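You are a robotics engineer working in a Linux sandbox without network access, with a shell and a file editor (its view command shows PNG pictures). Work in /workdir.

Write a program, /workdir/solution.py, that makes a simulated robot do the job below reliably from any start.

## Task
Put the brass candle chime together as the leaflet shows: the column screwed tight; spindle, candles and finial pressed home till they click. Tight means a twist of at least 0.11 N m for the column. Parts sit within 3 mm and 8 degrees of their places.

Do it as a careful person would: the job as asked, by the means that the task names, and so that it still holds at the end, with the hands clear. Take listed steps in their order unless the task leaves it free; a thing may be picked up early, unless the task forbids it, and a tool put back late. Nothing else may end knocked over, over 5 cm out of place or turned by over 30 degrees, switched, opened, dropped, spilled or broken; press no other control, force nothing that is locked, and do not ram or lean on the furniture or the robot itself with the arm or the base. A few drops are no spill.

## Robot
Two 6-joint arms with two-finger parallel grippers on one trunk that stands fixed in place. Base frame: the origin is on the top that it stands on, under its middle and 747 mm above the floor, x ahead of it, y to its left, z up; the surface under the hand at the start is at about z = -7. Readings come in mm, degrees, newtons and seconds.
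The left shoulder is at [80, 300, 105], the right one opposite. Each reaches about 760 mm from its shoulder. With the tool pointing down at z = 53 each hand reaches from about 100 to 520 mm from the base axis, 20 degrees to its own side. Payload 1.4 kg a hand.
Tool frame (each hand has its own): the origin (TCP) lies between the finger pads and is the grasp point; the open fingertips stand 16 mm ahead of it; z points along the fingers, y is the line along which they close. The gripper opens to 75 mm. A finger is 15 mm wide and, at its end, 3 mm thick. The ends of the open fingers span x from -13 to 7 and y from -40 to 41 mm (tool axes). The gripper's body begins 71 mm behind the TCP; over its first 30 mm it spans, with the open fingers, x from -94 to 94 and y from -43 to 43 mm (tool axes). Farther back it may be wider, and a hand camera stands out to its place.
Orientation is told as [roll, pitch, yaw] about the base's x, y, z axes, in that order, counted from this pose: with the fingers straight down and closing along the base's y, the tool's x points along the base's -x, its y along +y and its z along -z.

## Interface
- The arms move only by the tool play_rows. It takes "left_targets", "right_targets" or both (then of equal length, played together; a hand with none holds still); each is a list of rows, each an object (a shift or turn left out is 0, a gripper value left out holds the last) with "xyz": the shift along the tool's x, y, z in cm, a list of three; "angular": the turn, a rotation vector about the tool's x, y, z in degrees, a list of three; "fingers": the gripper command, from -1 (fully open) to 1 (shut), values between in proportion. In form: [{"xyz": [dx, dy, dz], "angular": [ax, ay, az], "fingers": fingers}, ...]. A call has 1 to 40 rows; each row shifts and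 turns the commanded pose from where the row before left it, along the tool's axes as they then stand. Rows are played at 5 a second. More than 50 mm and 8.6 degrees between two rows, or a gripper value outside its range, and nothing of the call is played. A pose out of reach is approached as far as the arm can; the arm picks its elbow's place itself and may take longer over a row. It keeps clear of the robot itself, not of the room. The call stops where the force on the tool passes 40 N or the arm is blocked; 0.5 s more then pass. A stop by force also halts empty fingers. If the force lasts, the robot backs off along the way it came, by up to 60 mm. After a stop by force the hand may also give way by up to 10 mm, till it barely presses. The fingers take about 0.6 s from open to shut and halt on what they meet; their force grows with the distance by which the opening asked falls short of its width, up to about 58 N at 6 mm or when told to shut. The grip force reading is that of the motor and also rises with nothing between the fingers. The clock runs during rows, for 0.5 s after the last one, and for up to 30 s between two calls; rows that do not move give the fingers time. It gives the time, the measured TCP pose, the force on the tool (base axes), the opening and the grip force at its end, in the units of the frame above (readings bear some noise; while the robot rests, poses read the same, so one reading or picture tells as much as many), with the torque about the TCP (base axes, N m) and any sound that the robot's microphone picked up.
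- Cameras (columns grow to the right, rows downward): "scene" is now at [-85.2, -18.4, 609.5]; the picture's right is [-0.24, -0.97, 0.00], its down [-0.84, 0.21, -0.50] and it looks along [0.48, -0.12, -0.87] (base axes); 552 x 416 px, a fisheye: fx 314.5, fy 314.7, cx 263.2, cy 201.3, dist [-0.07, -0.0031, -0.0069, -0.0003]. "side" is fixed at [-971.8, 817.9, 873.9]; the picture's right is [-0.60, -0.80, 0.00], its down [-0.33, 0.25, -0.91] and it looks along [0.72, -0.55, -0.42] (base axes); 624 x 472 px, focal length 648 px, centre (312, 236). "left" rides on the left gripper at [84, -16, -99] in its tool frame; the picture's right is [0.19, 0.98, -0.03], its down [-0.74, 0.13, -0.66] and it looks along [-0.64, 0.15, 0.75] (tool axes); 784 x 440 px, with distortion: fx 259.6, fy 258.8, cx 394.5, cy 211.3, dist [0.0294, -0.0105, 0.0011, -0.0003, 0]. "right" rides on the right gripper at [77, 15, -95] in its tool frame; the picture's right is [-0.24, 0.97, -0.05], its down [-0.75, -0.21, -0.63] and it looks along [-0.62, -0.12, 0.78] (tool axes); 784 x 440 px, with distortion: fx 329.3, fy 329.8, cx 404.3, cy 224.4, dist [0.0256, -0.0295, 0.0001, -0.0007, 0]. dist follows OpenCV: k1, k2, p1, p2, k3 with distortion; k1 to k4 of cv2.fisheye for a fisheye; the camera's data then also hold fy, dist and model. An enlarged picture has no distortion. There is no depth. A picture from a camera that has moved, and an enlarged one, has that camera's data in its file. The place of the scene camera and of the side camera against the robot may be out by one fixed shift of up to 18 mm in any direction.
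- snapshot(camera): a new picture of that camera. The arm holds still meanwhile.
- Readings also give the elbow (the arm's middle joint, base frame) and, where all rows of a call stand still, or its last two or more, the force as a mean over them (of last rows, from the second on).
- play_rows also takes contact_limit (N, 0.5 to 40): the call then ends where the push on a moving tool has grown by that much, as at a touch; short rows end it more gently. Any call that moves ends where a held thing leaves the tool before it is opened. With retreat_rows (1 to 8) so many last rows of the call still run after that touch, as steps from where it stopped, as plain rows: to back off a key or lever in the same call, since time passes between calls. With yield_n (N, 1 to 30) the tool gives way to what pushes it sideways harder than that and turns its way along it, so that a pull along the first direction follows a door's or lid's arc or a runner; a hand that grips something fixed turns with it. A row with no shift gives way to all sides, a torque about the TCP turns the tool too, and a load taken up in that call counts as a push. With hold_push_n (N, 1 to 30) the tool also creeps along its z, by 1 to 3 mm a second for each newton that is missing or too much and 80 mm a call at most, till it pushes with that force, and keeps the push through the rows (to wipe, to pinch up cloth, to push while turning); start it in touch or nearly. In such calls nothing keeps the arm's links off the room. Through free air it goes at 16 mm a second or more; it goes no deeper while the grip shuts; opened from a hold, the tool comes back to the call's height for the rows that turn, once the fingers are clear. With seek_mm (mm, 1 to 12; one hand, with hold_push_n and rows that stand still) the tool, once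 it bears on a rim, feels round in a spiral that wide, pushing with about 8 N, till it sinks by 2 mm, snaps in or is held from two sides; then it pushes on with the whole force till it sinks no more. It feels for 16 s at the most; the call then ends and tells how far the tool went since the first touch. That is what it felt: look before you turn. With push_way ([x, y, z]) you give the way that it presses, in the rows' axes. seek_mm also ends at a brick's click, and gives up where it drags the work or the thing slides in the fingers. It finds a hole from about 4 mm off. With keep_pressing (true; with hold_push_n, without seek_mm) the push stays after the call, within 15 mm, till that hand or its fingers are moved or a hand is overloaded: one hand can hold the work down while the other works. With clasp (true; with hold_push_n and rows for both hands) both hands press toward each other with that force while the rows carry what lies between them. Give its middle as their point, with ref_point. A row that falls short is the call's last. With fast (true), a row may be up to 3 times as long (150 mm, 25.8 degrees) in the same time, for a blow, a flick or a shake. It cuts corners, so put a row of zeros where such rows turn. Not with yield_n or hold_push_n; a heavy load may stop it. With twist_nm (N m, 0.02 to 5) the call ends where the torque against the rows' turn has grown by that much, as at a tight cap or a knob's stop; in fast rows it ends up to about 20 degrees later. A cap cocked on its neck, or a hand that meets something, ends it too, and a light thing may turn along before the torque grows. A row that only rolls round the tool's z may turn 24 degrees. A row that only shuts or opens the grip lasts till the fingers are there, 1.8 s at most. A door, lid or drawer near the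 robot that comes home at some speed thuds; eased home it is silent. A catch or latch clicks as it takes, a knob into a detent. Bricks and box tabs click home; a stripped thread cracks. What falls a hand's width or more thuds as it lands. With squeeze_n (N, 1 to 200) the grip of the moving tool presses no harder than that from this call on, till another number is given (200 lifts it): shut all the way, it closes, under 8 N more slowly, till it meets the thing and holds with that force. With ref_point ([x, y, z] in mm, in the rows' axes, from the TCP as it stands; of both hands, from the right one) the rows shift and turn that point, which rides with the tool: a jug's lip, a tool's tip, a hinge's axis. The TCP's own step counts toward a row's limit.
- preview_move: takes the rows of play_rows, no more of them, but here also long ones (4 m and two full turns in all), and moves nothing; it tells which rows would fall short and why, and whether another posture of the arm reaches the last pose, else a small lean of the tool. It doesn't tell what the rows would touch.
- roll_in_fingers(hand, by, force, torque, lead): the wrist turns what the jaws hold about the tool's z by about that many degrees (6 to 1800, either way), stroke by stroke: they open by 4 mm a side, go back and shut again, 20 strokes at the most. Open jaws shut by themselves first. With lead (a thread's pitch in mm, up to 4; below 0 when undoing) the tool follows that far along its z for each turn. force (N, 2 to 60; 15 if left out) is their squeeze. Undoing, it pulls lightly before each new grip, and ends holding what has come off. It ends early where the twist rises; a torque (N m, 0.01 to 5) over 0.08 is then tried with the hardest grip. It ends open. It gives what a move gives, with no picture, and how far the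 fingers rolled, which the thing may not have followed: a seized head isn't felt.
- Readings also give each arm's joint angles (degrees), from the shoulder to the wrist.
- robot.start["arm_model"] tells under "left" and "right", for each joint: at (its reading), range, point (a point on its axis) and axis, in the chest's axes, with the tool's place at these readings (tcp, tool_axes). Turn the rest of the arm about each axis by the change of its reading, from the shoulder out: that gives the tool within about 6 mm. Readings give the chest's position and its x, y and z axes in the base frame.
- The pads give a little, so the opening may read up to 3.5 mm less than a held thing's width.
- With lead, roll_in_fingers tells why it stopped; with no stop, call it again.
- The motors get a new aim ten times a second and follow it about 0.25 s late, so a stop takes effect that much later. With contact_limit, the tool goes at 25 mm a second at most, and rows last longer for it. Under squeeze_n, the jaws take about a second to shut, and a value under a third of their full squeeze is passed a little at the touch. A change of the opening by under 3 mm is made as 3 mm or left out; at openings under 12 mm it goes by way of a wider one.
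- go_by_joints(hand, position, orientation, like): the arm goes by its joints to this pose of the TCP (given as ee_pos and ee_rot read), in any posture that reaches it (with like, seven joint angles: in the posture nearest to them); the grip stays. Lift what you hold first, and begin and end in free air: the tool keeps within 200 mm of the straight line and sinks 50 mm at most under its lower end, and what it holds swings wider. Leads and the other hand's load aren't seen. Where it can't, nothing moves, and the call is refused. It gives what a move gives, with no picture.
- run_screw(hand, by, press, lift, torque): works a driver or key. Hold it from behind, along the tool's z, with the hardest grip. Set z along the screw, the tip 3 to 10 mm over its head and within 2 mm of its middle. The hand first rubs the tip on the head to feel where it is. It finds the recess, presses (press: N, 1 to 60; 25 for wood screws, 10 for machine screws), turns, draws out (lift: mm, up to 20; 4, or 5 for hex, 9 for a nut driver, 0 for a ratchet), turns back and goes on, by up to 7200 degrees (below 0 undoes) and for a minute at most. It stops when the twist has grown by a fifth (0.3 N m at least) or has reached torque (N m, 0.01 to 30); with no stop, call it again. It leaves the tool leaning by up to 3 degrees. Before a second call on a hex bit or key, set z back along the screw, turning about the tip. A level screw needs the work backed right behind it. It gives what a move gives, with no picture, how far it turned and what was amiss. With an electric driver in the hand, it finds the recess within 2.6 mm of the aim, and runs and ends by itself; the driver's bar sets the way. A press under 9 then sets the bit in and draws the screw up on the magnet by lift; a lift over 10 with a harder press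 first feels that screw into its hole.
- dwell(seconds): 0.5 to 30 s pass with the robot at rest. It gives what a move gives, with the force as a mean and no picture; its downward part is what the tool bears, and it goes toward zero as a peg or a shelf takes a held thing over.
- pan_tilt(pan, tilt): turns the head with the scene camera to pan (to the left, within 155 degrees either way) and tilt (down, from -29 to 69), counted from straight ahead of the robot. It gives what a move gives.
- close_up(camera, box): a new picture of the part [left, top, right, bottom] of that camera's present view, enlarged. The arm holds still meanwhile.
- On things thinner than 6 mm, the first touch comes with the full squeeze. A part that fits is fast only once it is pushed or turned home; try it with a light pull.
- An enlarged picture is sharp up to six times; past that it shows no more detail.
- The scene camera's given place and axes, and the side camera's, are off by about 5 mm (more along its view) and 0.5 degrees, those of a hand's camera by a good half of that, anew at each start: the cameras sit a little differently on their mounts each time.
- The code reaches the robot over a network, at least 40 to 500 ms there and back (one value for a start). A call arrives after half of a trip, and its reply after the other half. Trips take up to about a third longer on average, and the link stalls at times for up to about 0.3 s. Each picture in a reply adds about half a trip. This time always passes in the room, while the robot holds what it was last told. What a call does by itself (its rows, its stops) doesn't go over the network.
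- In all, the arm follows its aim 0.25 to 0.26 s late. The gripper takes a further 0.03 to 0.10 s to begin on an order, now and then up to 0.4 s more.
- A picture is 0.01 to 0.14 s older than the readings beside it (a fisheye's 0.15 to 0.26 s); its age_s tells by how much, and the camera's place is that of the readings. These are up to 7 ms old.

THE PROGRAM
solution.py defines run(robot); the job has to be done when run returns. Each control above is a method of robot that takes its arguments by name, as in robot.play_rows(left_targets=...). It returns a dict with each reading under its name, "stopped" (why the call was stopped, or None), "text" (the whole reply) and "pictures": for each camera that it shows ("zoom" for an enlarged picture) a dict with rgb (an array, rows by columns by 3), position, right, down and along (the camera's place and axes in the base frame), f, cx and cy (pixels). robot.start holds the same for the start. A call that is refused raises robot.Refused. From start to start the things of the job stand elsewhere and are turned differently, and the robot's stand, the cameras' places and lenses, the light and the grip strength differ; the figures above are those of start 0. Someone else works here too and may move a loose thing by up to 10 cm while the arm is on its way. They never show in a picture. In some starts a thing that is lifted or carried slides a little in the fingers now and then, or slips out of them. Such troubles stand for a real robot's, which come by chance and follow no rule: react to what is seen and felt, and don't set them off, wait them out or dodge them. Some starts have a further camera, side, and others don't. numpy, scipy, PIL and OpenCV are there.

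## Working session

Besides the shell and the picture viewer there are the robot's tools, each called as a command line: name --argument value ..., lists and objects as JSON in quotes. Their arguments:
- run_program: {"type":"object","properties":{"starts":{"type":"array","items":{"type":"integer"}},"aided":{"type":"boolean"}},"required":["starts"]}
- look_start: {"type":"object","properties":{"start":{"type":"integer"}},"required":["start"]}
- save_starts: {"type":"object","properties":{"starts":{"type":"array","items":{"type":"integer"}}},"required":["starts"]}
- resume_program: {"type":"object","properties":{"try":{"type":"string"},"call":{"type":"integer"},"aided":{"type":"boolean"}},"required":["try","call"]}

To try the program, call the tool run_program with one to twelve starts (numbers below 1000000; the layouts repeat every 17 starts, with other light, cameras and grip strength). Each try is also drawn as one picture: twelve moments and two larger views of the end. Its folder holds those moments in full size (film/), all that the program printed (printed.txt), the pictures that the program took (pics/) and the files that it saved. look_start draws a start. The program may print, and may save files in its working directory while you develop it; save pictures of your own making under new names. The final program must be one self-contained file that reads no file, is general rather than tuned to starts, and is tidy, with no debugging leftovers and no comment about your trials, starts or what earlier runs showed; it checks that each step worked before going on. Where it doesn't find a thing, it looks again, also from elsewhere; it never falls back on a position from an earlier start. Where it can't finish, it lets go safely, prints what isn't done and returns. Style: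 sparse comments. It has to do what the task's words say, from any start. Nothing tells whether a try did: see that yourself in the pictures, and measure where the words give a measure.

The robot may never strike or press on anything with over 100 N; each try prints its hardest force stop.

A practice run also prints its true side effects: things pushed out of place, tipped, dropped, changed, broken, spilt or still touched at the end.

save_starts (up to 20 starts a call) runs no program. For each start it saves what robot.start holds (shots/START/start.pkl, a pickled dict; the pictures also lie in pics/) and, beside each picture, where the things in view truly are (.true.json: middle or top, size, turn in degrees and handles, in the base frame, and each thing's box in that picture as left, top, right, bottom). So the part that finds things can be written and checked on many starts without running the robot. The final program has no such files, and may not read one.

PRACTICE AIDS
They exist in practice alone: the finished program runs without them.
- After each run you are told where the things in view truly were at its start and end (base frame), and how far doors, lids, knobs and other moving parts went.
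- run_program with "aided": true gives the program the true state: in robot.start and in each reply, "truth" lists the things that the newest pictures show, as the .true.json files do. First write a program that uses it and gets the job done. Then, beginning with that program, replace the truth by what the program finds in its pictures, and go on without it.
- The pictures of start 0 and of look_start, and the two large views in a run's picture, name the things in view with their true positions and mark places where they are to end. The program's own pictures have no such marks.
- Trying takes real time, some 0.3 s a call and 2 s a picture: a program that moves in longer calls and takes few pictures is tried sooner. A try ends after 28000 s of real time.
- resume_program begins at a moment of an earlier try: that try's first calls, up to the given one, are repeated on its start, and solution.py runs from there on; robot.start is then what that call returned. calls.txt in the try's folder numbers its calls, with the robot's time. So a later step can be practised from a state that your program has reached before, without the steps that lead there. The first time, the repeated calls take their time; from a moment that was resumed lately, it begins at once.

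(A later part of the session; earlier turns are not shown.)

```bash
cd /workdir/src && cat f_arm.py g_space.py h_find.py
```

```text
from e_belief import *  # DEV
import dev  # DEV


# ---------------------------------------------------------------- the arms

HOME = np.array([0, -20, 0, 72, 0, 0.0])
LEVERS = np.array([7, 6.5, 5.5, 4, 3, 2.4])     # mm that the hand's parts go for a degree of each joint


class Setback(Exception):
    """A step went wrong and may be tried again."""


def travel(a, b):
    return norm((b - a) * LEVERS, axis=-1)


def paced(way, stride=42):
    """Postures along a route, one for each row, easing in and out."""
    marks = np.r_[0, np.cumsum([max(travel(a, b), 5.2 * abs(b - a).max()) + 1e-6 for a, b in zip(way, way[1:])])]
    count = int(marks[-1] / stride) + 4
    speed = np.minimum(np.minimum(np.arange(count), np.arange(count)[::-1]) + 0.6, 3.2)
    places = np.cumsum(speed) / speed.sum() * marks[-1]
    return np.column_stack([np.interp(places, marks, joint) for joint in np.transpose(way)])


def chain(root, q):
    """The frames of the six links and of the tool, for one posture or many."""
    frames, q = [root], np.asarray(q)
    for k, (shift, axis) in enumerate(JOINTS):
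        step = spin(axis, q[..., k])
        step[..., :3, 3] = shift
        frames.append(frames[-1] @ step)
    return frames[1:] + [frames[-1] @ FLANGE]


def posture(root, T):
    """The elbow-up joint angles for one tool pose or many; NaN where out of reach."""
    W = inv(root) @ T @ inv(FLANGE)
    swivel = np.arctan2(W[..., 1, 3], W[..., 0, 3])
    W = spin(2, -swivel / RAD) @ W
    pitch = np.arctan2(-W[..., 0, 0], -W[..., 2, 0]) + math.pi / 2
    side, roll = np.arcsin(np.clip(W[..., 1, 0], -1, 1)), np.arctan2(-W[..., 1, 2], W[..., 1, 1])
    upper, fore, wrist = JOINTS[2][0][2], norm(JOINTS[3][0]), JOINTS[4][0][0]
    out, up = W[..., 0, 3] - JOINTS[1][0][0] - wrist * np.cos(pitch), W[..., 2, 3] + wrist * np.sin(pitch)
    cos = (out ** 2 + up ** 2 - upper ** 2 - fore ** 2) / (2 * upper * fore)
    bend = np.arccos(np.where(abs(cos) < 1, cos, np.nan))
    shoulder = np.arctan2(out, up) - np.arctan2(fore * np.sin(bend), upper + fore * cos)
    elbow = bend - math.atan2(JOINTS[3][0][0], JOINTS[3][0][2])
    return np.stack([swivel, shoulder, elbow, pitch - shoulder - elbow, side, roll], -1) / RAD


def joint_twists(frames):
    """The twist that one radian of each joint gives, as columns."""
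    axes = np.array([T[:3, axis] for T, (_, axis) in zip(frames, JOINTS)])
    return np.hstack([np.cross([T[:3, 3] for T in frames[:6]], axes), axes]).T


def gravity_torques(q):
    frames = chain(np.eye(4), q)
    weights = -9.81 * MASSES[:, None] * UP
    loads = np.hstack([weights, np.cross([apply(T, c) for T, c in zip(frames, MASS_CENTRES)], weights)])
    return (np.cumsum(loads[::-1], axis=0)[::-1] * joint_twists(frames).T).sum(1) / 1000


def torques_from(q, lift, point):
    """The joint torques from an upward force at a point of the tool frame."""
    frames = chain(np.eye(4), q)
    point = frames[-1][..., :3, :] @ (*point, 1)
    levers = [np.cross(T[..., :3, axis], point - T[..., :3, 3])[..., 2] for T, (_, axis) in zip(frames, JOINTS)]
    return lift * np.stack(levers, -1) / 1000


class Arm:
    """One arm: its readings, the errors that lie between them and its true pose, and its moves."""
    USED = [0, 1, 3, 4, 5, 6]
    PLAY = np.array([0.2, 0.2, 0.25, 0.3, 0.25, 0.2])
    SHIVER = np.linspace(1, 0, 11) * (-1) ** np.arange(11)
    LASH = np.array([0, 0.25, 0.1, 0.1, 0.08, 0])

    def __init__(self, link, belief, side):
        self.link, self.belief, self.side = link, belief, side
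        start, model = link.reading, link.reading['arm_model'][side]
        self.inward = 1 if side == 'right' else -1
        signs, zeros = np.array([self.inward, 1, 1, 1, -self.inward, self.inward]), np.array([0, 0, 90, 0, 90, 0])
        self.low, self.high = np.sort((np.array(model['range'])[self.USED].T - zeros) * signs, axis=0)
        self.low[2] = max(self.low[2], -62)
        chest = np.round(start['chest position'])
        self.mount = pose(p=chest + [*model['point'][0][:2], model['point'][1][2]])
        self.root = Estimate(belief, self.mount @ spin(1, -1.1), spread((15, 8, 6), (0.3, 0.5, 1)))
        self.bias = Estimate(belief, np.zeros(6), [0.1, 0.5, 0.4, 3.5, 3, 3])
        self.flex = Estimate(belief, np.array([0, 0.03, 0.05, 0.28, 0.45, 0.28]), [0.01, 0.01, 0.01, 0.05, 0.1, 0.1])
        self.play = Estimate(belief, np.zeros(6), self.PLAY)
        self.q, self.held, self.cached, self.calibrated = None, None, None, False
        self.trim, self.failed, self.closed, self.adrift = np.zeros(6), [], False, False
        self.parked = HOME + (-80 * self.inward, 20, -12, 0, 0, 0)
        self.read()
        self.aim = self.reported
        picture = start['pictures'][side]
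        eye = self.given_eye = inv(pose(frame(*model['tool_axes'][::-2]), chest + model['tcp'])) @ camera_pose(picture)
        self.camera = Camera(belief, side, picture, eye, spread(3, 0.4), self)
        behind = apply(eye, (0, 0, -16))
        self.palm = Shape(blocks=[PALM_BLOCK, apply(eye, box((-13, 13), (-13, 13), (-29, -3))),
                                  drum((-30, 0, -122), behind, 6)])
        self.links = [Shape(blocks=blocks) for blocks in LINK_BLOCKS]
        self.fingers = [Shape(blocks=[b * (1, way, 1) for b in FINGER_BLOCKS]) for way in (1, -1)]
        self.jaws = Body(belief, OPEN_JAWS)
        self.jaws.put(self.pose(), spread((0.7, 0.1, 0.7), 0.1), self)
        # The errors largely cancel in the position at which the hand starts.
        J = np.linalg.solve(twist_basis(np.eye(3), self.reported[:3, 3]), self.twist())
        belief.observe(J[:3], offset(self.reported, self.pose())[:3], 2)

    def read(self):
        reading = self.link.reading
        turn = Rotation.from_euler('xyz', reading[self.side + '_ee_rot'], degrees=True).as_matrix()
        self.opening = reading[self.side + '_grip_width']
        self.force, self.moment = (np.array(reading[self.side + name]) for name in ('_contact_force', '_moment'))
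        self.stands_at(pose(turn * (-1, 1, -1), reading[self.side + '_ee_pos']))

    def stands_at(self, reported):
        before, q = self.q, posture(self.mount, reported)
        self.q, self.reported, self.torques, self.cached = q, reported, gravity_torques(q) + self.burden(q), None
        if before is not None:
            self.shake(abs(q - before).max() / 50 + np.eye(6)[0] * min(abs(q - before)[0], 0.5))

    def shake(self, amount):
        """Lets the estimate of the play in the gears fade. Cramped postures are modelled less well."""
        keep, cramped = np.exp(-np.asarray(amount)), 1 - self.state()[3]
        self.play.value = self.play.value * keep
        self.play.loosen(self.PLAY * (1 + 5 * cramped) * np.sqrt(1 - keep ** 2), keep)

    def burden(self, q, push=0):
        """The joint torques from the load's weight, less the force with which it is pushed down."""
        if not self.held:
            return np.zeros(6)
        return torques_from(q, push - self.held.kind.weight, apply(self.held.local(), self.held.shape.middle))

    def error(self, torques):
        return self.bias.value + self.flex.value * torques + self.LASH * np.tanh(torques / 0.03) + self.play.value

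    def rerooted(self, q, root):
        """The posture that puts the tool where q would from that root, as far as a few degrees allow."""
        change = np.nan_to_num(self.solve(chain(root, q)[-1]) - q)
        share = 7.6 / np.maximum(abs(change).max(-1, keepdims=True), 7.6)
        return q + share * change, share

    def state(self):
        values = [e.value for e in (self.root, self.bias, self.flex, self.play)]
        if self.cached is None or any(a is not b for a, b in zip(values, self.cached[0])):
            q, share = self.rerooted(self.q, self.root.value)
            q = q + self.error(self.torques)
            frames = chain(self.mount, q)
            self.cached = values, q, frames, joint_twists(frames) * RAD, share
        return self.cached[1:]

    def angles(self):
        return self.state()[0]

    def frames(self):
        return self.state()[1]

    def pose(self):
        return self.frames()[-1]

    def twist(self):
        joints = self.state()[2]
        return self.belief.twist((self.root, twist_basis(np.eye(3), self.root.value[:3, 3])),
                                 (self.bias, joints), (self.play, joints), (self.flex, joints * self.torques))

    def is_parked(self):
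        return travel(self.angles(), self.parked) < 40

    def tool_at(self, q):
        return chain(self.mount, q)[-1]

    def solve(self, T):
        return posture(self.mount, T)

    def reading_for(self, q, torques):
        """What the joints read when the arm truly stands at q."""
        return self.rerooted(q - self.error(torques), self.mount @ inv(self.root.value) @ self.mount)[0]

    def slack(self, q):
        """Degrees left to the nearest joint limit, true or read; below 0 for what can't be reached."""
        read = self.reading_for(q, self.torques)
        left = np.minimum(np.minimum(q, read) - self.low, self.high - np.maximum(q, read))
        return np.nan_to_num(left.min(-1), nan=-99)

    def awkward(self, q):
        """A cost for postures that are cramped, stretched, near a limit or like one that failed."""
        wrist = norm(chain(self.mount, q)[4][..., :2, 3] - self.mount[:2, 3], axis=-1)
        return (3 * ramp(wrist, 190, 60) + 2 * ramp(q[..., 2], -25, -62) + 2 * ramp(abs(q[..., 4]), 55, 90)
                + ramp(self.slack(q), 8, 1) + sum(6 * ramp(norm(q - bad, axis=-1), 30, 0) for bad in self.failed))

    def solids(self, frames=None, opening=None):
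        frames = frames or self.frames()
        half = (self.opening if opening is None else opening) / 2
        fingers = [(shape, frames[-1] @ pose(p=way * half * Y)) for shape, way in zip(self.fingers, (1, -1))]
        return [*zip(self.links, frames), (self.palm, frames[-1]), *fingers]

    def command_for(self, q, push):
        """The pose to command so that the arm truly stands at q and pushes down with that force."""
        burden = self.burden(q, push)
        q = self.reading_for(q, gravity_torques(q) + burden) - burden / STIFFNESS
        return self.tool_at(np.clip(q, self.low + 0.3, self.high - 0.3))

    def commands_through(self, postures, push):
        """Commanded poses, a row apart, that lead the arm through these true postures."""
        aims = [self.aim]
        for q, force in zip(postures, np.ones(len(postures)) * push):
            gap = offset(goal := self.command_for(q, force), aims[-1])
            pieces = int(max(norm(gap[:3]) / 48, norm(gap[3:]) / RAD / 8.3)) + 1
            aims += [nudged(aims[-1], gap * k / pieces) for k in range(1, pieces)] + [goal]
        return aims[1:]

    def play_rows(self, aims, **fingers):
        steps = [inv(a) @ b for a, b in itertools.pairwise([self.aim, *aims])]
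        rows = [{'xyz': (T[:3, 3] / 10).tolist(), 'angular': (rotvec(T[:3, :3]) / RAD).tolist()} for T in steps]
        reply = self.link.call('play_rows', **{self.side + '_targets': [fingers] * bool(fingers) + rows})
        if reply['stopped'] or 'out of reach' in reply['text']:
            self.aim, self.adrift = self.reported, True
            raise Setback(f'the {self.side} arm {reply["stopped"] or "fell short"}')
        self.aim = aims[-1]

    def anchor(self):
        """Rows count from the commanded pose, so after a stop that pose is set anew."""
        if self.adrift:
            turn = Rotation.from_matrix(self.aim[:3, :3] * (-1, 1, -1)).as_euler('xyz', degrees=True)
            with suppress(Setback):
                self.adrift = bool(self.link.call(
                    'go_by_joints', hand=self.side, position=self.aim[:3, 3].tolist(), orientation=turn.tolist(),
                    like=self.link.reading[self.side + '_joint angles'])['stopped'])

    def take_route(self, way):
        self.anchor()
        self.follow([*paced(way), way[-1]])
        self.anchor()
        self.trim = np.zeros(6)

    def follow(self, postures, push=0):
        if np.isnan(postures).any():
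            raise Setback(f'the {self.side} arm cannot reach there')
        aims = self.commands_through(postures, push)
        for k in range(0, len(aims), 40):
            self.play_rows(aims[k:k + 40])

    def glide(self, T, step=10):
        """Leads the tool straight to T."""
        self.follow(self.solve(np.array([*line(self.pose(), T, step), T])) + self.trim)

    def ease(self, T, within):
        """Glides to T, and on by as much as friction holds the tool back."""
        for _ in range(3):
            self.glide(T, 6)
            if norm(offset(self.pose(), T)[:3]) < within:
                break
            self.trim = np.clip(self.trim + 0.8 * (self.solve(T) - self.angles()), -3, 3)

    def settle(self, T, within, tries=5):
        """Brings the tool to T; a fading shiver frees the joints from their friction."""
        goal = self.solve(T)
        for gain in [1, 0.7, 0.5, 0.4, 0.3, 0.3, 0.3][:tries]:
            way = self.solve(line(self.pose(), T, 10))
            self.follow(np.vstack([way, goal + np.outer(self.SHIVER, (1, 1, -1, 1, 1, 1))]) + self.trim)
            self.trim = np.clip(self.trim + gain * (goal - self.angles()), -4, 4)
            dev.log('   settle', offset(self.pose(), T)[:3], self.trim)  # DEV
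            if norm(offset(self.pose(), T)[:3] * (1, 1, 0.4)) < within:
                break

    def open_to(self, opening):
        self.closed = not opening
        self.play_rows([self.aim], fingers=float(np.clip(1 - 2 * opening / FULL_OPENING, -1, 1)))


class Link:
    """Passes calls on to the robot and keeps its newest readings."""

    def __init__(self, robot):
        self.robot, self.reading, self.arms, self.clicks = robot, robot.start, [], 0

    def call(self, name, **arguments):
        try:
            reply = getattr(self.robot, name)(**arguments)
        except self.robot.Refused as refusal:
            raise Setback(f'{name} was refused: {refusal}') from None
        self.clicks += any(sound in str(reply.get('heard')) for sound in ('snap', 'click'))
        if 'left_ee_pos' in reply:
            self.reading = reply
            for arm in self.arms:
                arm.read()
        return reply

    def enlarge(self, camera, corners):
        picture = self.call('close_up', camera=camera.name, box=[float(c) for c in corners])['pictures']['zoom']
        if camera.carrier:
            camera.carrier.stands_at(camera_pose(picture) @ inv(camera.carrier.given_eye))
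        return View(camera, picture['rgb'], picture['f'], (picture['cx'] - 0.5, picture['cy'] - 0.5))

    def view(self, camera, points, margin):
        """A picture of these points and margin mm around them; None if they are out of the camera's sight."""
        local = apply(inv(camera.pose()), points)
        local = local[camera.lens.shows(local)]
        if len(local) < 0.2 * len(points):
            return None
        uv = camera.lens.pixels(np.vstack([local + margin * d for d in (X, -X, Y, -Y)]))
        middle, half = (uv.max(0) + uv.min(0)) / 2, np.maximum(np.ptp(uv, axis=0) / 2, camera.lens.size / 16)
        return self.enlarge(camera, np.clip([middle - half, middle + half], 0, camera.lens.size - 1).ravel())
from f_arm import *  # DEV


# ---------------------------------------------------------------- keeping clear

FAR, TIGHT, NIMBLE = 30, 5, 3


class Space:
    """What one arm has to keep clear of. It may touch the target with its fingers, and mates with its load."""

    def __init__(self, cell, arm, target=None, mates=(), alone=False, beside=()):
        self.cell, self.arm, self.opening = cell, arm, arm.opening
        self.load = arm.held and apply(arm.held.local(), arm.held.shape.skin)
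        self.target = target and target.skin()
        other = cell.other(arm)
        postures = [other.parked if alone else other.angles(), *beside]
        solids = [solid for q in postures for solid in other.solids(chain(other.mount, q))]
        clouds = [(apply(T, shape.skin), 22, None) for shape, T in solids]
        clouds += [(FIXED.skin, 4, None), (cell.clutter, 0, None)]
        clouds += [(b.skin(), 8 * (b.kind is LEAFLET), b) for b in cell.bodies
                   if b.known and b not in (target, arm.held)]
        self.points = np.vstack([c[0] for c in clouds])
        self.margins = np.concatenate([np.full(len(c[0]), c[1]) for c in clouds])
        self.foreign = np.concatenate([np.full(len(c[0]), c[2] not in mates) for c in clouds])
        self.columns = np.ascontiguousarray(self.points.T)

    @cached_property
    def tree(self):
        return cKDTree(self.points[self.foreign])

    def load_clearance(self, points):
        distance, index = self.tree.query(points, distance_upper_bound=2 * FAR)
        near = np.isfinite(distance)
        return (distance[near] - self.margins[self.foreign][index[near]]).min(initial=FAR)

    def clearance(self, q, nimble=1):
        """The least room round the arm in mm, up to FAR; that round fingers and load counts nimble times."""
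        if self.arm.slack(q) < 0.5:
            return -FAR
        frames = chain(self.arm.mount, q)
        solids = self.arm.solids(frames, self.opening)
        corners = [apply(T, shape.corners) for shape, T in solids]
        rooms = np.full(len(solids) + 1, float(FAR))
        for k, ((shape, T), points) in list(enumerate(zip(solids, corners)))[1:]:
            low, high = points.min(0)[:, None] - FAR, points.max(0)[:, None] + FAR
            near = ((self.columns > low) & (self.columns < high)).all(0)
            if near.any():
                rooms[k] = (shape.distance(apply(inv(T), self.points[near])) - self.margins[near]).min()
            if low[2] < FAR:
                rooms[k] = min(rooms[k], (points[:, 2] - self.cell.floor(points)).min())
            if self.target is not None and k >= len(solids) - 3:
                rooms[k] = min(rooms[k], shape.distance(apply(inv(T), self.target)).min() + 2)
        hand = np.vstack([apply(T, shape.skin) for shape, T in solids[-3:]])
        as_read = self.arm.tool_at(self.arm.reading_for(q, self.arm.torques)) @ inv(frames[-1])
        rooms[0] = nimble * (GUARDED.distance(apply(as_read, hand)).min() - 3)
        if self.load is not None:
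            load = apply(frames[-1], self.load)
            rooms[-1] = min(self.load_clearance(load), (load[:, 2] - self.cell.floor(load)).min() + 3 * (nimble - 1))
            corners.append(load[::4])
        rooms[-3:] *= nimble
        hand = np.vstack(corners[len(solids) - 3:])
        return min(FAR, *rooms, *(shape.distance(apply(inv(T), hand)).min() - 6 for shape, T in solids[:3]))

    def cheapest(self, paths, extra, bound=math.inf):
        """The cost and index of the best of these short paths of tool poses; no index if none is under the bound."""
        hand = np.vstack([apply(T, shape.corners) for shape, T in self.arm.solids([pose()], self.opening)[-3:]])
        lowest = (paths[:, 0, 2, :3] @ hand.T).min(1) + paths[:, 0, 2, 3]
        numbers, best = np.flatnonzero((lowest > self.cell.table() + 1) & (extra < bound)), None
        q = self.arm.solve(paths[numbers])
        costs = np.where(self.arm.slack(q).min(1) > 2, self.arm.awkward(q).max(1) + extra[numbers], math.inf)
        for k in np.argsort(costs):
            cost = costs[k]
            for angles in q[k]:
                if cost < bound:
                    room = self.clearance(angles, NIMBLE)
                    cost = max(cost, costs[k] + 30 / room - 30 / FAR) if room > TIGHT else math.inf
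            if cost < bound:
                bound, best = cost, numbers[k]
        return bound, best

    def above(self, q):
        """Postures with the tool higher up, leaning outward where it has to."""
        T = self.arm.tool_at(q)
        sideways = np.cross(heading(q[0]), UP)
        for rise, back in ((35, 0), (80, 0), (140, 0), (200, 30), (60, 60)):
            shift = rise * UP - back * heading(q[0])
            tries = self.arm.solve(np.array([nudged(T, np.r_[shift, sideways * a * RAD]) for a in range(0, 60, 8)]))
            yield from tries[self.arm.slack(tries) > 3][:1]

    def route(self, start, goal):
        """Postures that lead from start to goal by clear, straight steps of the joints; None if there are none."""
        ends = [(q, min((room := self.clearance(q)) - 1.5, 0.7 * room)) for q in (start, goal)]
        berth = 14 + 4 * min(len(self.arm.failed), 3)

        def free(q):
            return self.clearance(q) > min(berth, *(room + 0.06 * max(travel(q, end) - 40, 0) for end, room in ends))

        def open_between(a, b):
            steps = np.linspace(a, b, int(travel(a, b) / 16) + 3)[1:-1]
            return all(map(free, steps[len(steps) // 2::4])) and all(map(free, steps))

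        if self.clearance(goal) < 0:
            return None
        if open_between(start, goal):
            return [start, goal]
        seeds = [*self.above(start), *self.above(goal)]
        seeds += [HOME + q * (1, 0, 0, 0, keep, 1) for q in np.linspace(start, goal, 3) for keep in (0, 1)]
        nodes, checked = [start, goal, *filter(free, seeds)], {}
        for scatter in (8, 15, 25, 35):
            cost = travel(np.array(nodes)[:, None], np.array(nodes)) + 20
            for _ in range(60):
                for (i, j), passable in checked.items():
                    cost[i, j] = cost[j, i] = cost[i, j] * passable
                came, way = dijkstra(cost, indices=1, return_predecessors=True)[1], [0]
                while came[way[-1]] >= 0:
                    way.append(came[way[-1]])
                if len(way) == 1:
                    break
                for i, j in map(sorted, zip(way, way[1:])):
                    if (i, j) not in checked:
                        checked[i, j] = open_between(nodes[i], nodes[j])
                    if not checked[i, j]:
                        break
                else:
                    return [nodes[i] for i in way]
            nodes += filter(free, [q + self.cell.rng.normal(0, scatter, 6) for q in seeds + 4 * [start, goal]])
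        return None
from g_space import *  # DEV
import dev  # DEV


# ---------------------------------------------------------------- finding things anywhere in a picture

def table_grid(step, z):
    return np.stack(np.meshgrid(np.arange(-40, 760, step), np.arange(-760, 760, step), [z]), -1)[:, :, 0]


def seed_places(view, kind, height, step, covered):
    """Places at that height round which the picture has more of the kind's colour than near by."""
    grid = table_grid(step, height)
    colour = view.colour_at(kind.colour, grid)
    colour[norm(abs(grid[..., :2]) - SHOULDER, axis=-1) > REACH + 150 * kind.flat] = 0
    likely = colour > 0
    colour[likely] *= ~covered(grid[likely])
    width = round(np.median(np.ptp(kind.shape.cage, axis=0)) * 0.8 / step) | 1
    amount = ndimage.uniform_filter(np.nan_to_num(colour), width)
    return grid[amount > np.maximum(0.2, 0.6 * ndimage.maximum_filter(amount, width))]


def polished(view, body, T, solids, rng):
    """The pose near T that suits the view best, and how well."""
    shape, lean = body.shape, body.kind.lean(T) + 0.5
    step, ray = max(3, shape.radius / 20), unit(apply(T, shape.middle) - view.camera.pose()[:3, 3])
    doubt = np.diag(spread((step, step, 3), (lean, lean, 200 / shape.radius)) ** 2)
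    doubt[:3, :3] += 25 * np.outer(ray, ray) * (not body.kind.flat)
    for scale in (1, 0.3, 0.1):
        trace = Trace(view, body, T, solids)
        if len(trace) < 20 or trace.share < 0.3:
            return 0, T
        T, score = search([trace], T, scale * doubt, rng, 600)
    return score * min(0.45 + trace.likeness(T), 1) * min(0.4 + trace.share, 1) * body.kind.odds(T), T


def likely_poses(view, body, table, tilts, covered):
    """Rough, distinct poses of the body that may suit this view."""
    kind, shape, rough = body.kind, body.shape, []
    step = max(3, shape.radius / 20)
    for tilt in tilts:
        attitudes = kind.attitudes(tilt)
        height = shape.middle[2] if kind.flat else BOARD_Z / 2 - apply(attitudes[0], shape.skin)[:, 2].min()
        seeds = seed_places(view, kind, table + height, step, covered)
        patches = np.floor(seeds[:, :2] / (70 + shape.radius)) @ (1, 100)
        for patch in np.unique(patches):
            places = seeds[patches == patch]
            for attitude in attitudes:
                poses = np.tile(attitude, (len(places) + 1, 1, 1))
                poses[:, :3, 3] += [places.mean(0), *places]
                trace = Trace(view, body, poses[0], (), 100)
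                if trace.share > 0.3:
                    scores = edge_score([trace], poses, 1.5 * step)
                    T = poses[scores.argmax()]
                    rough.append((scores.max() * (0.4 + trace.likeness(T)) * (1 + trace.share) * kind.odds(T), T))
    tried, found = [], []
    for _, T in sorted(rough, key=lambda entry: -entry[0]):
        mark = np.r_[apply(T, shape.middle) / (0.4 * shape.radius), T[:3, 2] * 2, T[:3, 0] * 3 * bool(kind.period)]
        if len(tried) < 10 and all(norm(mark - other) > 1 for other in tried):
            tried.append(mark)
            found.append(T)
    return found
```

```bash
cd /workdir/src && cat i_cell.py
```

```text
from h_find import *  # DEV
import dev  # DEV


# ---------------------------------------------------------------- the workplace: looking and moving about

class Cell:
    def __init__(self, robot):
        self.link, self.belief, self.rng = Link(robot), Belief(), np.random.default_rng(1)
        self.arms = self.link.arms = [Arm(self.link, self.belief, side) for side in ('left', 'right')]
        self.bodies = [Body(self.belief, kind) for kind in (
            BASE, LEAFLET, PARTS_BOARD, CANDLE_BOARD, FAN, CAROUSEL, COLUMN, *[CANDLE] * 4, FINIAL, BELL, BELL, SPINDLE)]
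        self.base, self.boards = self.bodies[0], self.bodies[2:4]
        self.base.put(pose(p=(300, 0, -7)), spread(100, 0))
        self.clutter = np.zeros((0, 3))
        self.link.call('pan_tilt', pan=0, tilt=55)
        picture = self.link.call('snapshot', camera='scene')['pictures']['scene']
        self.head = Camera(self.belief, 'scene', picture, camera_pose(picture), spread(10, 0.6))

    def all(self, kind):
        return [b for b in self.bodies if b.kind is kind]

    def loose(self, kind):
        return [b for b in self.all(kind) if not b.fitted]

    def open_seats(self):
        """The empty seats of the first step of the leaflet that has any."""
        taken = [b.seat for b in self.base.riders]
        return next(filter(None, ([seat for seat in seats if seat not in taken] for seats in STEPS)), [])

    def mates_of(self, seat):
        return [self.base] + [b for b in self.base.riders if b.seat.place == seat.place]

    def attach(self, body, seat, T):
        body.put(T, spread((0.3, 0.3, 1.5), (0.5, 0.5, 5)), self.base)
        body.seat = seat
        self.base.riders.append(body)

    def other(self, arm):
        return self.arms[arm is self.arms[0]]

    def table(self):
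        return self.base.point(0)[2]

    def floor(self, points, margin=2):
        """The height of the table, board or base under each point."""
        height = np.zeros(len(points))
        for b in self.boards:
            if b.known:
                height[(abs(apply(inv(b.pose()), points)[:, :2]) < b.shape.cage[-1, :2] + margin).all(1)] = BOARD_Z
        height[norm(points[:, :2] - self.base.point(0)[:2], axis=1) < (78 + margin) * self.base.known] = PLATE_Z
        return self.table() + height

    def ground(self, body, camera):
        """One camera tells distance poorly: slides the body along the line of sight till it rests on something."""
        skin, ray = body.skin(), body.middle() - camera.pose()[:3, 3]
        gap = 0 if body.kind.flat else (skin[:, 2] - self.floor(skin, -2)).min()
        body.estimate.value = shifted(body.estimate.value, ray * np.clip(gap / max(-ray[2], 1), -0.025, 0.025))

    def solids(self, but=(), arms=None):
        found = [(b.shape, b.pose()) for b in self.bodies if b.known and b not in but]
        return found + [s for arm in (self.arms if arms is None else arms) for s in arm.solids()] + [(FIXED, pose())]

    def doubt(self, body, other, point=None):
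        """Covariance of the body's shift (of its middle, or at the point) and turn against the other."""
        basis = twist_basis(np.eye(3), body.middle() if point is None else point)
        J = np.linalg.solve(basis, body.twist() - other.twist())
        return J @ self.belief.cov @ J.T

    def go(self, arm, q):
        way = Space(self, arm).route(arm.angles(), q)
        if way is None:
            arm.failed.append(np.nan_to_num(q))
            raise Setback(f'no clear way for the {arm.side} arm')
        arm.take_route(way)

    def park(self, arm):
        if not arm.is_parked():
            self.go(arm, arm.parked)

    def rise(self):
        for arm in self.arms:
            T = arm.pose()
            way = arm.solve(np.array([T, nudged(T, np.r_[0, 0, 50, 0, -14 * RAD, 0])]))
            arm.take_route([*way, HOME, arm.parked])

    def viewpoints(self, arm, middle, near, far, low, high, count=8000):
        """Random postures whose camera sees the middle past the fingers, with the ways from it to the camera."""
        def draw(a, b):
            return self.rng.uniform(a, b, count)
        outward = spin(2, draw(0, 360)) @ spin(1, 90 - draw(low, high))
        eyes = outward @ spin(0, 180) @ spin(2, draw(0, 360)) @ spin(1, draw(-30, 30)) @ spin(0, draw(-22, -4))
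        eyes[:, :3, 3] = middle + outward[:, :3, 2] * draw(near, far)[:, None]
        q = arm.solve(eyes @ inv(arm.camera.local()))
        good = (arm.slack(q) > 5) & (abs(q[:, 4]) < 65)
        return q[good], eyes[good, :3, 3] - middle

    def high_viewpoints(self, arm, *where):
        postures = self.viewpoints(arm, *where, 16000)[0]
        return postures[arm.tool_at(postures)[:, 2, 3] > self.table() + 160]

    def sees(self, arm, q, points, but=()):
        """The share of the points that the arm's camera would see from the posture q."""
        frames = chain(arm.mount, q)
        eye = frames[-1] @ arm.camera.local()
        shown = arm.camera.lens.shows(apply(inv(eye), points), 12)
        return (shown & unhidden(points, eye[:3, 3], self.solids(but, [self.other(arm)]) + arm.solids(frames))).mean()

    def go_to_best(self, arm, postures, costs, test, **allowed):
        """Takes a cheap posture that is clear, passes the test and can be got to."""
        space, failures = Space(self, arm, **allowed), 0
        ranks = np.unique((np.linspace(0, 1, 400, endpoint=False) ** 2 * len(costs)).astype(int))[:len(costs)]
        for q in postures[np.argsort(costs)[ranks]]:
            if failures < 3 and space.clearance(q) > 22 and test(q):
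                if way := space.route(arm.angles(), q):
                    arm.take_route(way)
                    return True
                failures += 1
        return False

    def trace(self, view, body, T):
        solids = [] if body.kind is OPEN_JAWS else self.solids([body, *body.riders])
        trace = Trace(view, body, T, solids)
        return trace if len(trace) >= 20 else None

    def look(self, camera, body, *others):
        points = np.vstack([b.skin() for b in (body, *others)])
        return self.link.view(camera, points, 6 + 2 * math.sqrt(self.doubt(body, camera).diagonal()[:3].max()))

    def sight(self, body, *views, least=0.55, widest=9):
        """Fits a body whose place is roughly known. True if it is there, False if not, None if it is out of sight."""
        T = expected = body.pose()
        least *= 1 if body.carrier else body.kind.contrast
        traces = [t for t in (self.trace(view, body, T) for view in views if view) if t and t.share > 0.1]
        if not traces:
            return None
        doubt = self.doubt(body, traces[-1].view.camera) + np.diag(spread(0.7, 0.3) ** 2)
        saved, best, clear = self.belief.save(), (least, None), max(t.share for t in traces) > 0.55
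        for widen in (1, 3, 9):
            if widen <= widest and best[0] < least + 0.05:
                T = search(traces, T, widen * doubt, self.rng, 1000 * widen)[0]
                traces = [self.trace(t.view, body, T) or t for t in traces]
                # An unlikely miss loosens the belief rather than bending it, and has to fit the better.
                miss = apply(T, body.shape.middle) - apply(expected, body.shape.middle)
                surprise = ramp(math.sqrt(miss @ np.linalg.solve(doubt[:3, :3], miss)), 2.5, 6)
                if not body.fitted:
                    body.estimate.loosen(surprise * body.freedom(max(4, norm(miss))))
                for arm in filter(None, (t.view.camera.carrier for t in traces)):
                    arm.play.loosen(2 * surprise * Arm.PLAY)
                fit(self.belief, traces, {body: T})
                dev.show(traces, 'sight', miss, np.sqrt(doubt.diagonal()[:3]), surprise)  # DEV
                supports = [t.support for t in traces]
                merit = min(np.mean(supports), min(supports) + 0.2) - 0.12 * surprise
                if merit > best[0]:
                    best = merit, self.belief.save()
                self.belief.restore(saved)
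        if best[1]:
            self.belief.restore(best[1])
            return True
        return False if clear else None

    def candidates(self, body, view, tilts, anywhere=False, hints=()):
        """Scored poses of the body in this view, best first."""
        eye, table, solids = view.camera.pose()[:3, 3], self.table(), self.solids([body])
        cover = self.solids([b for b in self.bodies if anywhere and b.kind is not body.kind
                             or b.kind.colour != body.kind.colour and b.kind is not LEAFLET])

        def covered(points):
            return ~unhidden(eye + (points - eye) * (table - eye[2]) / (points[:, 2:] - eye[2]), eye, cover)

        poses = [*hints, *likely_poses(view, body, table, tilts, covered)]
        if body.kind is SPINDLE:
            # It can stand only in its holder on the board.
            poses = [T for T in poses if T[2, 2] < 0.7 or self.floor(T[None, :3, 3])[0] > table]
            poses += [self.boards[0].pose() @ pose(p=(*p, BOARD_Z)) for p in SPINDLE_HOLDERS if self.boards[0].known]
        return sorted((polished(view, body, T, solids, self.rng) for T in poses), key=lambda pair: -pair[0])

    def identify(self, body, view, hint, anywhere=False):
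        """Finds the body afresh in a close view, however it lies there."""
        saved, body.found = self.belief.save(), False
        best, rests = (0, saved), []
        for score, T in self.candidates(body, view, body.kind.rests, anywhere, [hint]):
            rests.append(body.kind.rest_near(T))
            trace = score > 0.25 and rests.count(rests[-1]) < 3 and self.trace(view, body, T)
            twins = [b for b in self.all(body.kind) if b.known and norm(b.middle() - apply(T, b.shape.middle)) < 9]
            if trace and not twins:
                self.set_down(body, T)
                fit(self.belief, [trace], {body: T})
                self.ground(body, view.camera)
                merit = min((score + trace.support) / 2, trace.support + 0.04,
                            trace.all_round() + (0.3 if body.kind.flat else 0.12))
                if merit * body.kind.odds(T) > max(best[0] + 0.01, 0.4):  # DEV
                    dev.show([trace], 'identify', score, trace.all_round(), trace.likeness(body.pose()), dev.off(body))  # DEV
                plausible = merit > 0.55 and trace.likeness(body.pose()) > 0.1 and trace.share > 0.45
                if plausible and merit * body.kind.odds(T) > best[0]:
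                    best = merit * body.kind.odds(T), self.belief.save()
                self.belief.restore(saved)
        self.belief.restore(best[1])
        body.found = best[1] is not saved
        return body.found

    def set_down(self, body, T):
        """Believes the body to rest at about T."""
        if body is self.base:
            body.estimate.value = T @ pose(p=body.pivot + (0, 0, self.table() - T[2, 3]))
            body.estimate.value[:3, :3] = frame(UP, T[:3, 0])
            body.estimate.loosen(body.freedom(40), keep=(0, 0, 1, 1, 1, 0))
            return
        if body.kind.lean(T) <= 1:
            T = pose(frame(UP * T[2, 2], T[:3, 0]), apply(T, body.pivot)) @ pose(p=-body.pivot)
        body.put(T, spread(40, (body.kind.lean(T), body.kind.lean(T), 20)))
        gap = body.point(0)[2] - self.table()
        if not body.kind.flat:
            gap = body.skin()[:, 2].min() - self.floor(body.middle()[None])[0]
        J = np.linalg.solve(twist_basis(np.eye(3), body.middle()), body.twist() - self.base.twist())
        self.belief.observe(J[2:3], [-gap], 0.3 if body.kind.flat else 4)

    def find_missing(self, view, anywhere=False):
        for body in self.bodies:
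            tried = []
            tilts = body.kind.rests[:None if view.camera.carrier or anywhere or body.middle().any() else 1]
            for score, T in [] if body.known or body.fitted else self.candidates(body, view, tilts, anywhere):
                middle = apply(T, body.shape.middle)
                if score > 0.33 and len(tried) < 3 and all(norm(middle - p) > 0.5 * body.shape.radius for p in tried):
                    tried.append(middle)
                    dev.log('candidate', body.kind.name, score, middle)  # DEV
                    close = view if body.kind.shape.radius > 140 else self.link.view(
                        view.camera, apply(T, body.shape.skin), 14)
                    if close and self.identify(body, close, T, anywhere):
                        break

    def check(self, view, bodies):
        """Forgets those of the bodies that the view shows to be gone; True if there are none."""
        gone = False
        for body in [b for b in bodies if view and b.known and not b.carrier]:
            saved = self.belief.save()
            if self.sight(body, view, widest=1) is False:
                body.found = self.sight(body, self.look(view.camera, body)) is not False
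                gone |= not body.found
            elif view.camera is self.head:
                self.belief.restore(saved)
            self.ground(body, view.camera)
        return not gone

    def panorama(self):
        """One sharp picture of the whole table, joined from the head's enlarged ones."""
        f, (left, top, right, bottom) = 800, (-1.02, -0.6, 1.02, 0.44)
        centre = -f * np.array([left, top])
        rgb = np.zeros((round(f * (bottom - top)), round(f * (right - left)), 3), np.uint8)
        for xs, ys in [((-0.6, 0.6), (top, 0))] + [((x - 0.34, x + 0.34), (-0.24, 0.42)) for x in (-0.66, 0.66, 0)]:
            uv = self.head.lens.pixels(box(np.linspace(*xs, 5), np.linspace(*ys, 5), [1]))
            tile = self.link.enlarge(self.head, np.clip([uv.min(0), uv.max(0)], 0, self.head.lens.size - 1).ravel())
            warp = np.column_stack([np.eye(2) * f / tile.f, centre - tile.centre * f / tile.f])
            cv2.warpAffine(tile.rgb, warp, rgb.shape[1::-1], rgb, cv2.INTER_CUBIC, cv2.BORDER_TRANSPARENT)
        return View(self.head, rgb, f, centre)

    def wide_views(self):
        """The head's view, then the hands' views of one part of the table after another."""
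        for arm in self.arms:
            self.park(arm)
        yield (view := self.panorama())
        grid = table_grid(30, self.table() + 15).reshape(-1, 3)
        grid = grid[(grid[:, 0] > 20) & (grid[:, 0] < 580) & (abs(grid[:, 1]) < 640)]
        unseen = np.ones(len(grid))
        while True:
            eye = view.camera.pose()[:3, 3]
            unseen[view.inside(view.project(grid), 20) & unhidden(grid, eye, self.solids(self.all(LEAFLET)))] *= 0.1
            missing = next(b for b in self.bodies if not b.known)
            board = self.boards[missing.kind in (CANDLE, BELL)]
            clue = missing.middle() if missing.middle().any() else board.middle()
            weights = unseen * np.exp(-norm(grid - clue, axis=1) / 200)
            spot = max(grid[::3], key=lambda p: weights[norm(grid - p, axis=1) < 140].sum())
            unseen[norm(grid - spot, axis=1) < 140] *= 0.4
            arm = self.arms[int(spot[1] < 0)]
            postures, marks = self.high_viewpoints(arm, spot, 300, 420, 50, 90), spot + ring(110, 0, 16)
            self.park(self.other(arm))
            costs = travel(postures, arm.angles()) + 200 * arm.awkward(postures)
            dev.log('sweep', missing.kind.name, spot)  # DEV
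            if any(self.go_to_best(arm, postures, costs, lambda q: self.sees(arm, q, marks, self.bodies) > share)
                   for share in (0.9, 0.6)):
                yield (view := self.link.view(arm.camera, marks, 90))

    def survey(self, *needed):
        """Brings the map of the table up to date."""
        patches = []
        for count, view in enumerate(self.wide_views()):
            self.check(view, self.bodies)
            self.find_missing(view, anywhere=count > 2)
            grid = table_grid(12, self.table() + 20)
            cloth = np.nan_to_num(view.colour_at('brass', grid) + view.colour_at('red', grid)) > 0.5
            patches.append((grid[ndimage.binary_opening(cloth, np.ones((4, 4)))], view.camera.pose()[:3, 3]))
            if all(b.known for b in (self.bodies if count < 6 else needed)) or count == 14:
                break
        if not all(b.known for b in needed):
            raise Setback('not found: ' + ', '.join(b.kind.name for b in needed if not b.known))
        if all(b.known for b in self.bodies):
            parts = cKDTree(np.vstack([b.skin() for b in self.bodies]))
            cloth = np.vstack([points[unhidden(points, eye, self.solids(arms=()))] for points, eye in patches])
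            self.clutter = np.vstack([self.clutter, cloth[parts.query(cloth)[0] > 35] + 15 * UP])
        holders = [b.point(0) + HOLDER.skin for b in self.bodies
                   if b.known and not b.carrier and b.kind.in_holder(b.pose())]
        self.clutter = thinned(np.vstack([self.clutter, *holders]), 5)

    def calibrate(self, arm):
        """Learns the arm's errors by looking at the base from postures that differ widely."""
        postures, place = self.high_viewpoints(arm, self.base.point(25), 190, 400, 28, 85), self.base.skin()
        marks, visited, sightings, prior = place[::25], [], [], self.belief.save()
        while len(sightings) < 7 and len(visited) < len(sightings) + 2:
            costs = 0.05 * travel(postures, arm.angles()) + 40 * arm.awkward(postures)
            if visited:
                costs -= norm((postures[:, None] - visited) * (1.5, 1, 1, 1, 1, 0.7), axis=2).min(1)
            if not self.go_to_best(arm, postures, costs, lambda q: self.sees(arm, q, marks, [self.base]) > 0.8):
                break
            visited.append(arm.angles())
            for body in [self.base] if sightings else [arm.jaws, self.base]:
                if self.sight(body, view := self.look(arm.camera, body), least=0.6, widest=3):
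                    sightings.append((arm.reported, body, view))
        self.park(arm)
        learnt, now = self.belief.save(), arm.reported
        self.belief.restore(prior)
        self.check(self.look(self.head, self.base), [self.base])
        if not self.base.known or abs(self.base.skin() - place).max() > 2.5 or len(sightings) < 5:
            raise Setback(f'the {arm.side} camera could not be tied to the base')
        # A second pass starts near the answer, where the filter's linear model holds.
        self.belief.restore((learnt[0], prior[1]))
        for reported, body, view in sightings:
            arm.stands_at(reported)
            self.sight(body, view, least=0.6, widest=3)
        arm.stands_at(now)
        arm.calibrated = True
```

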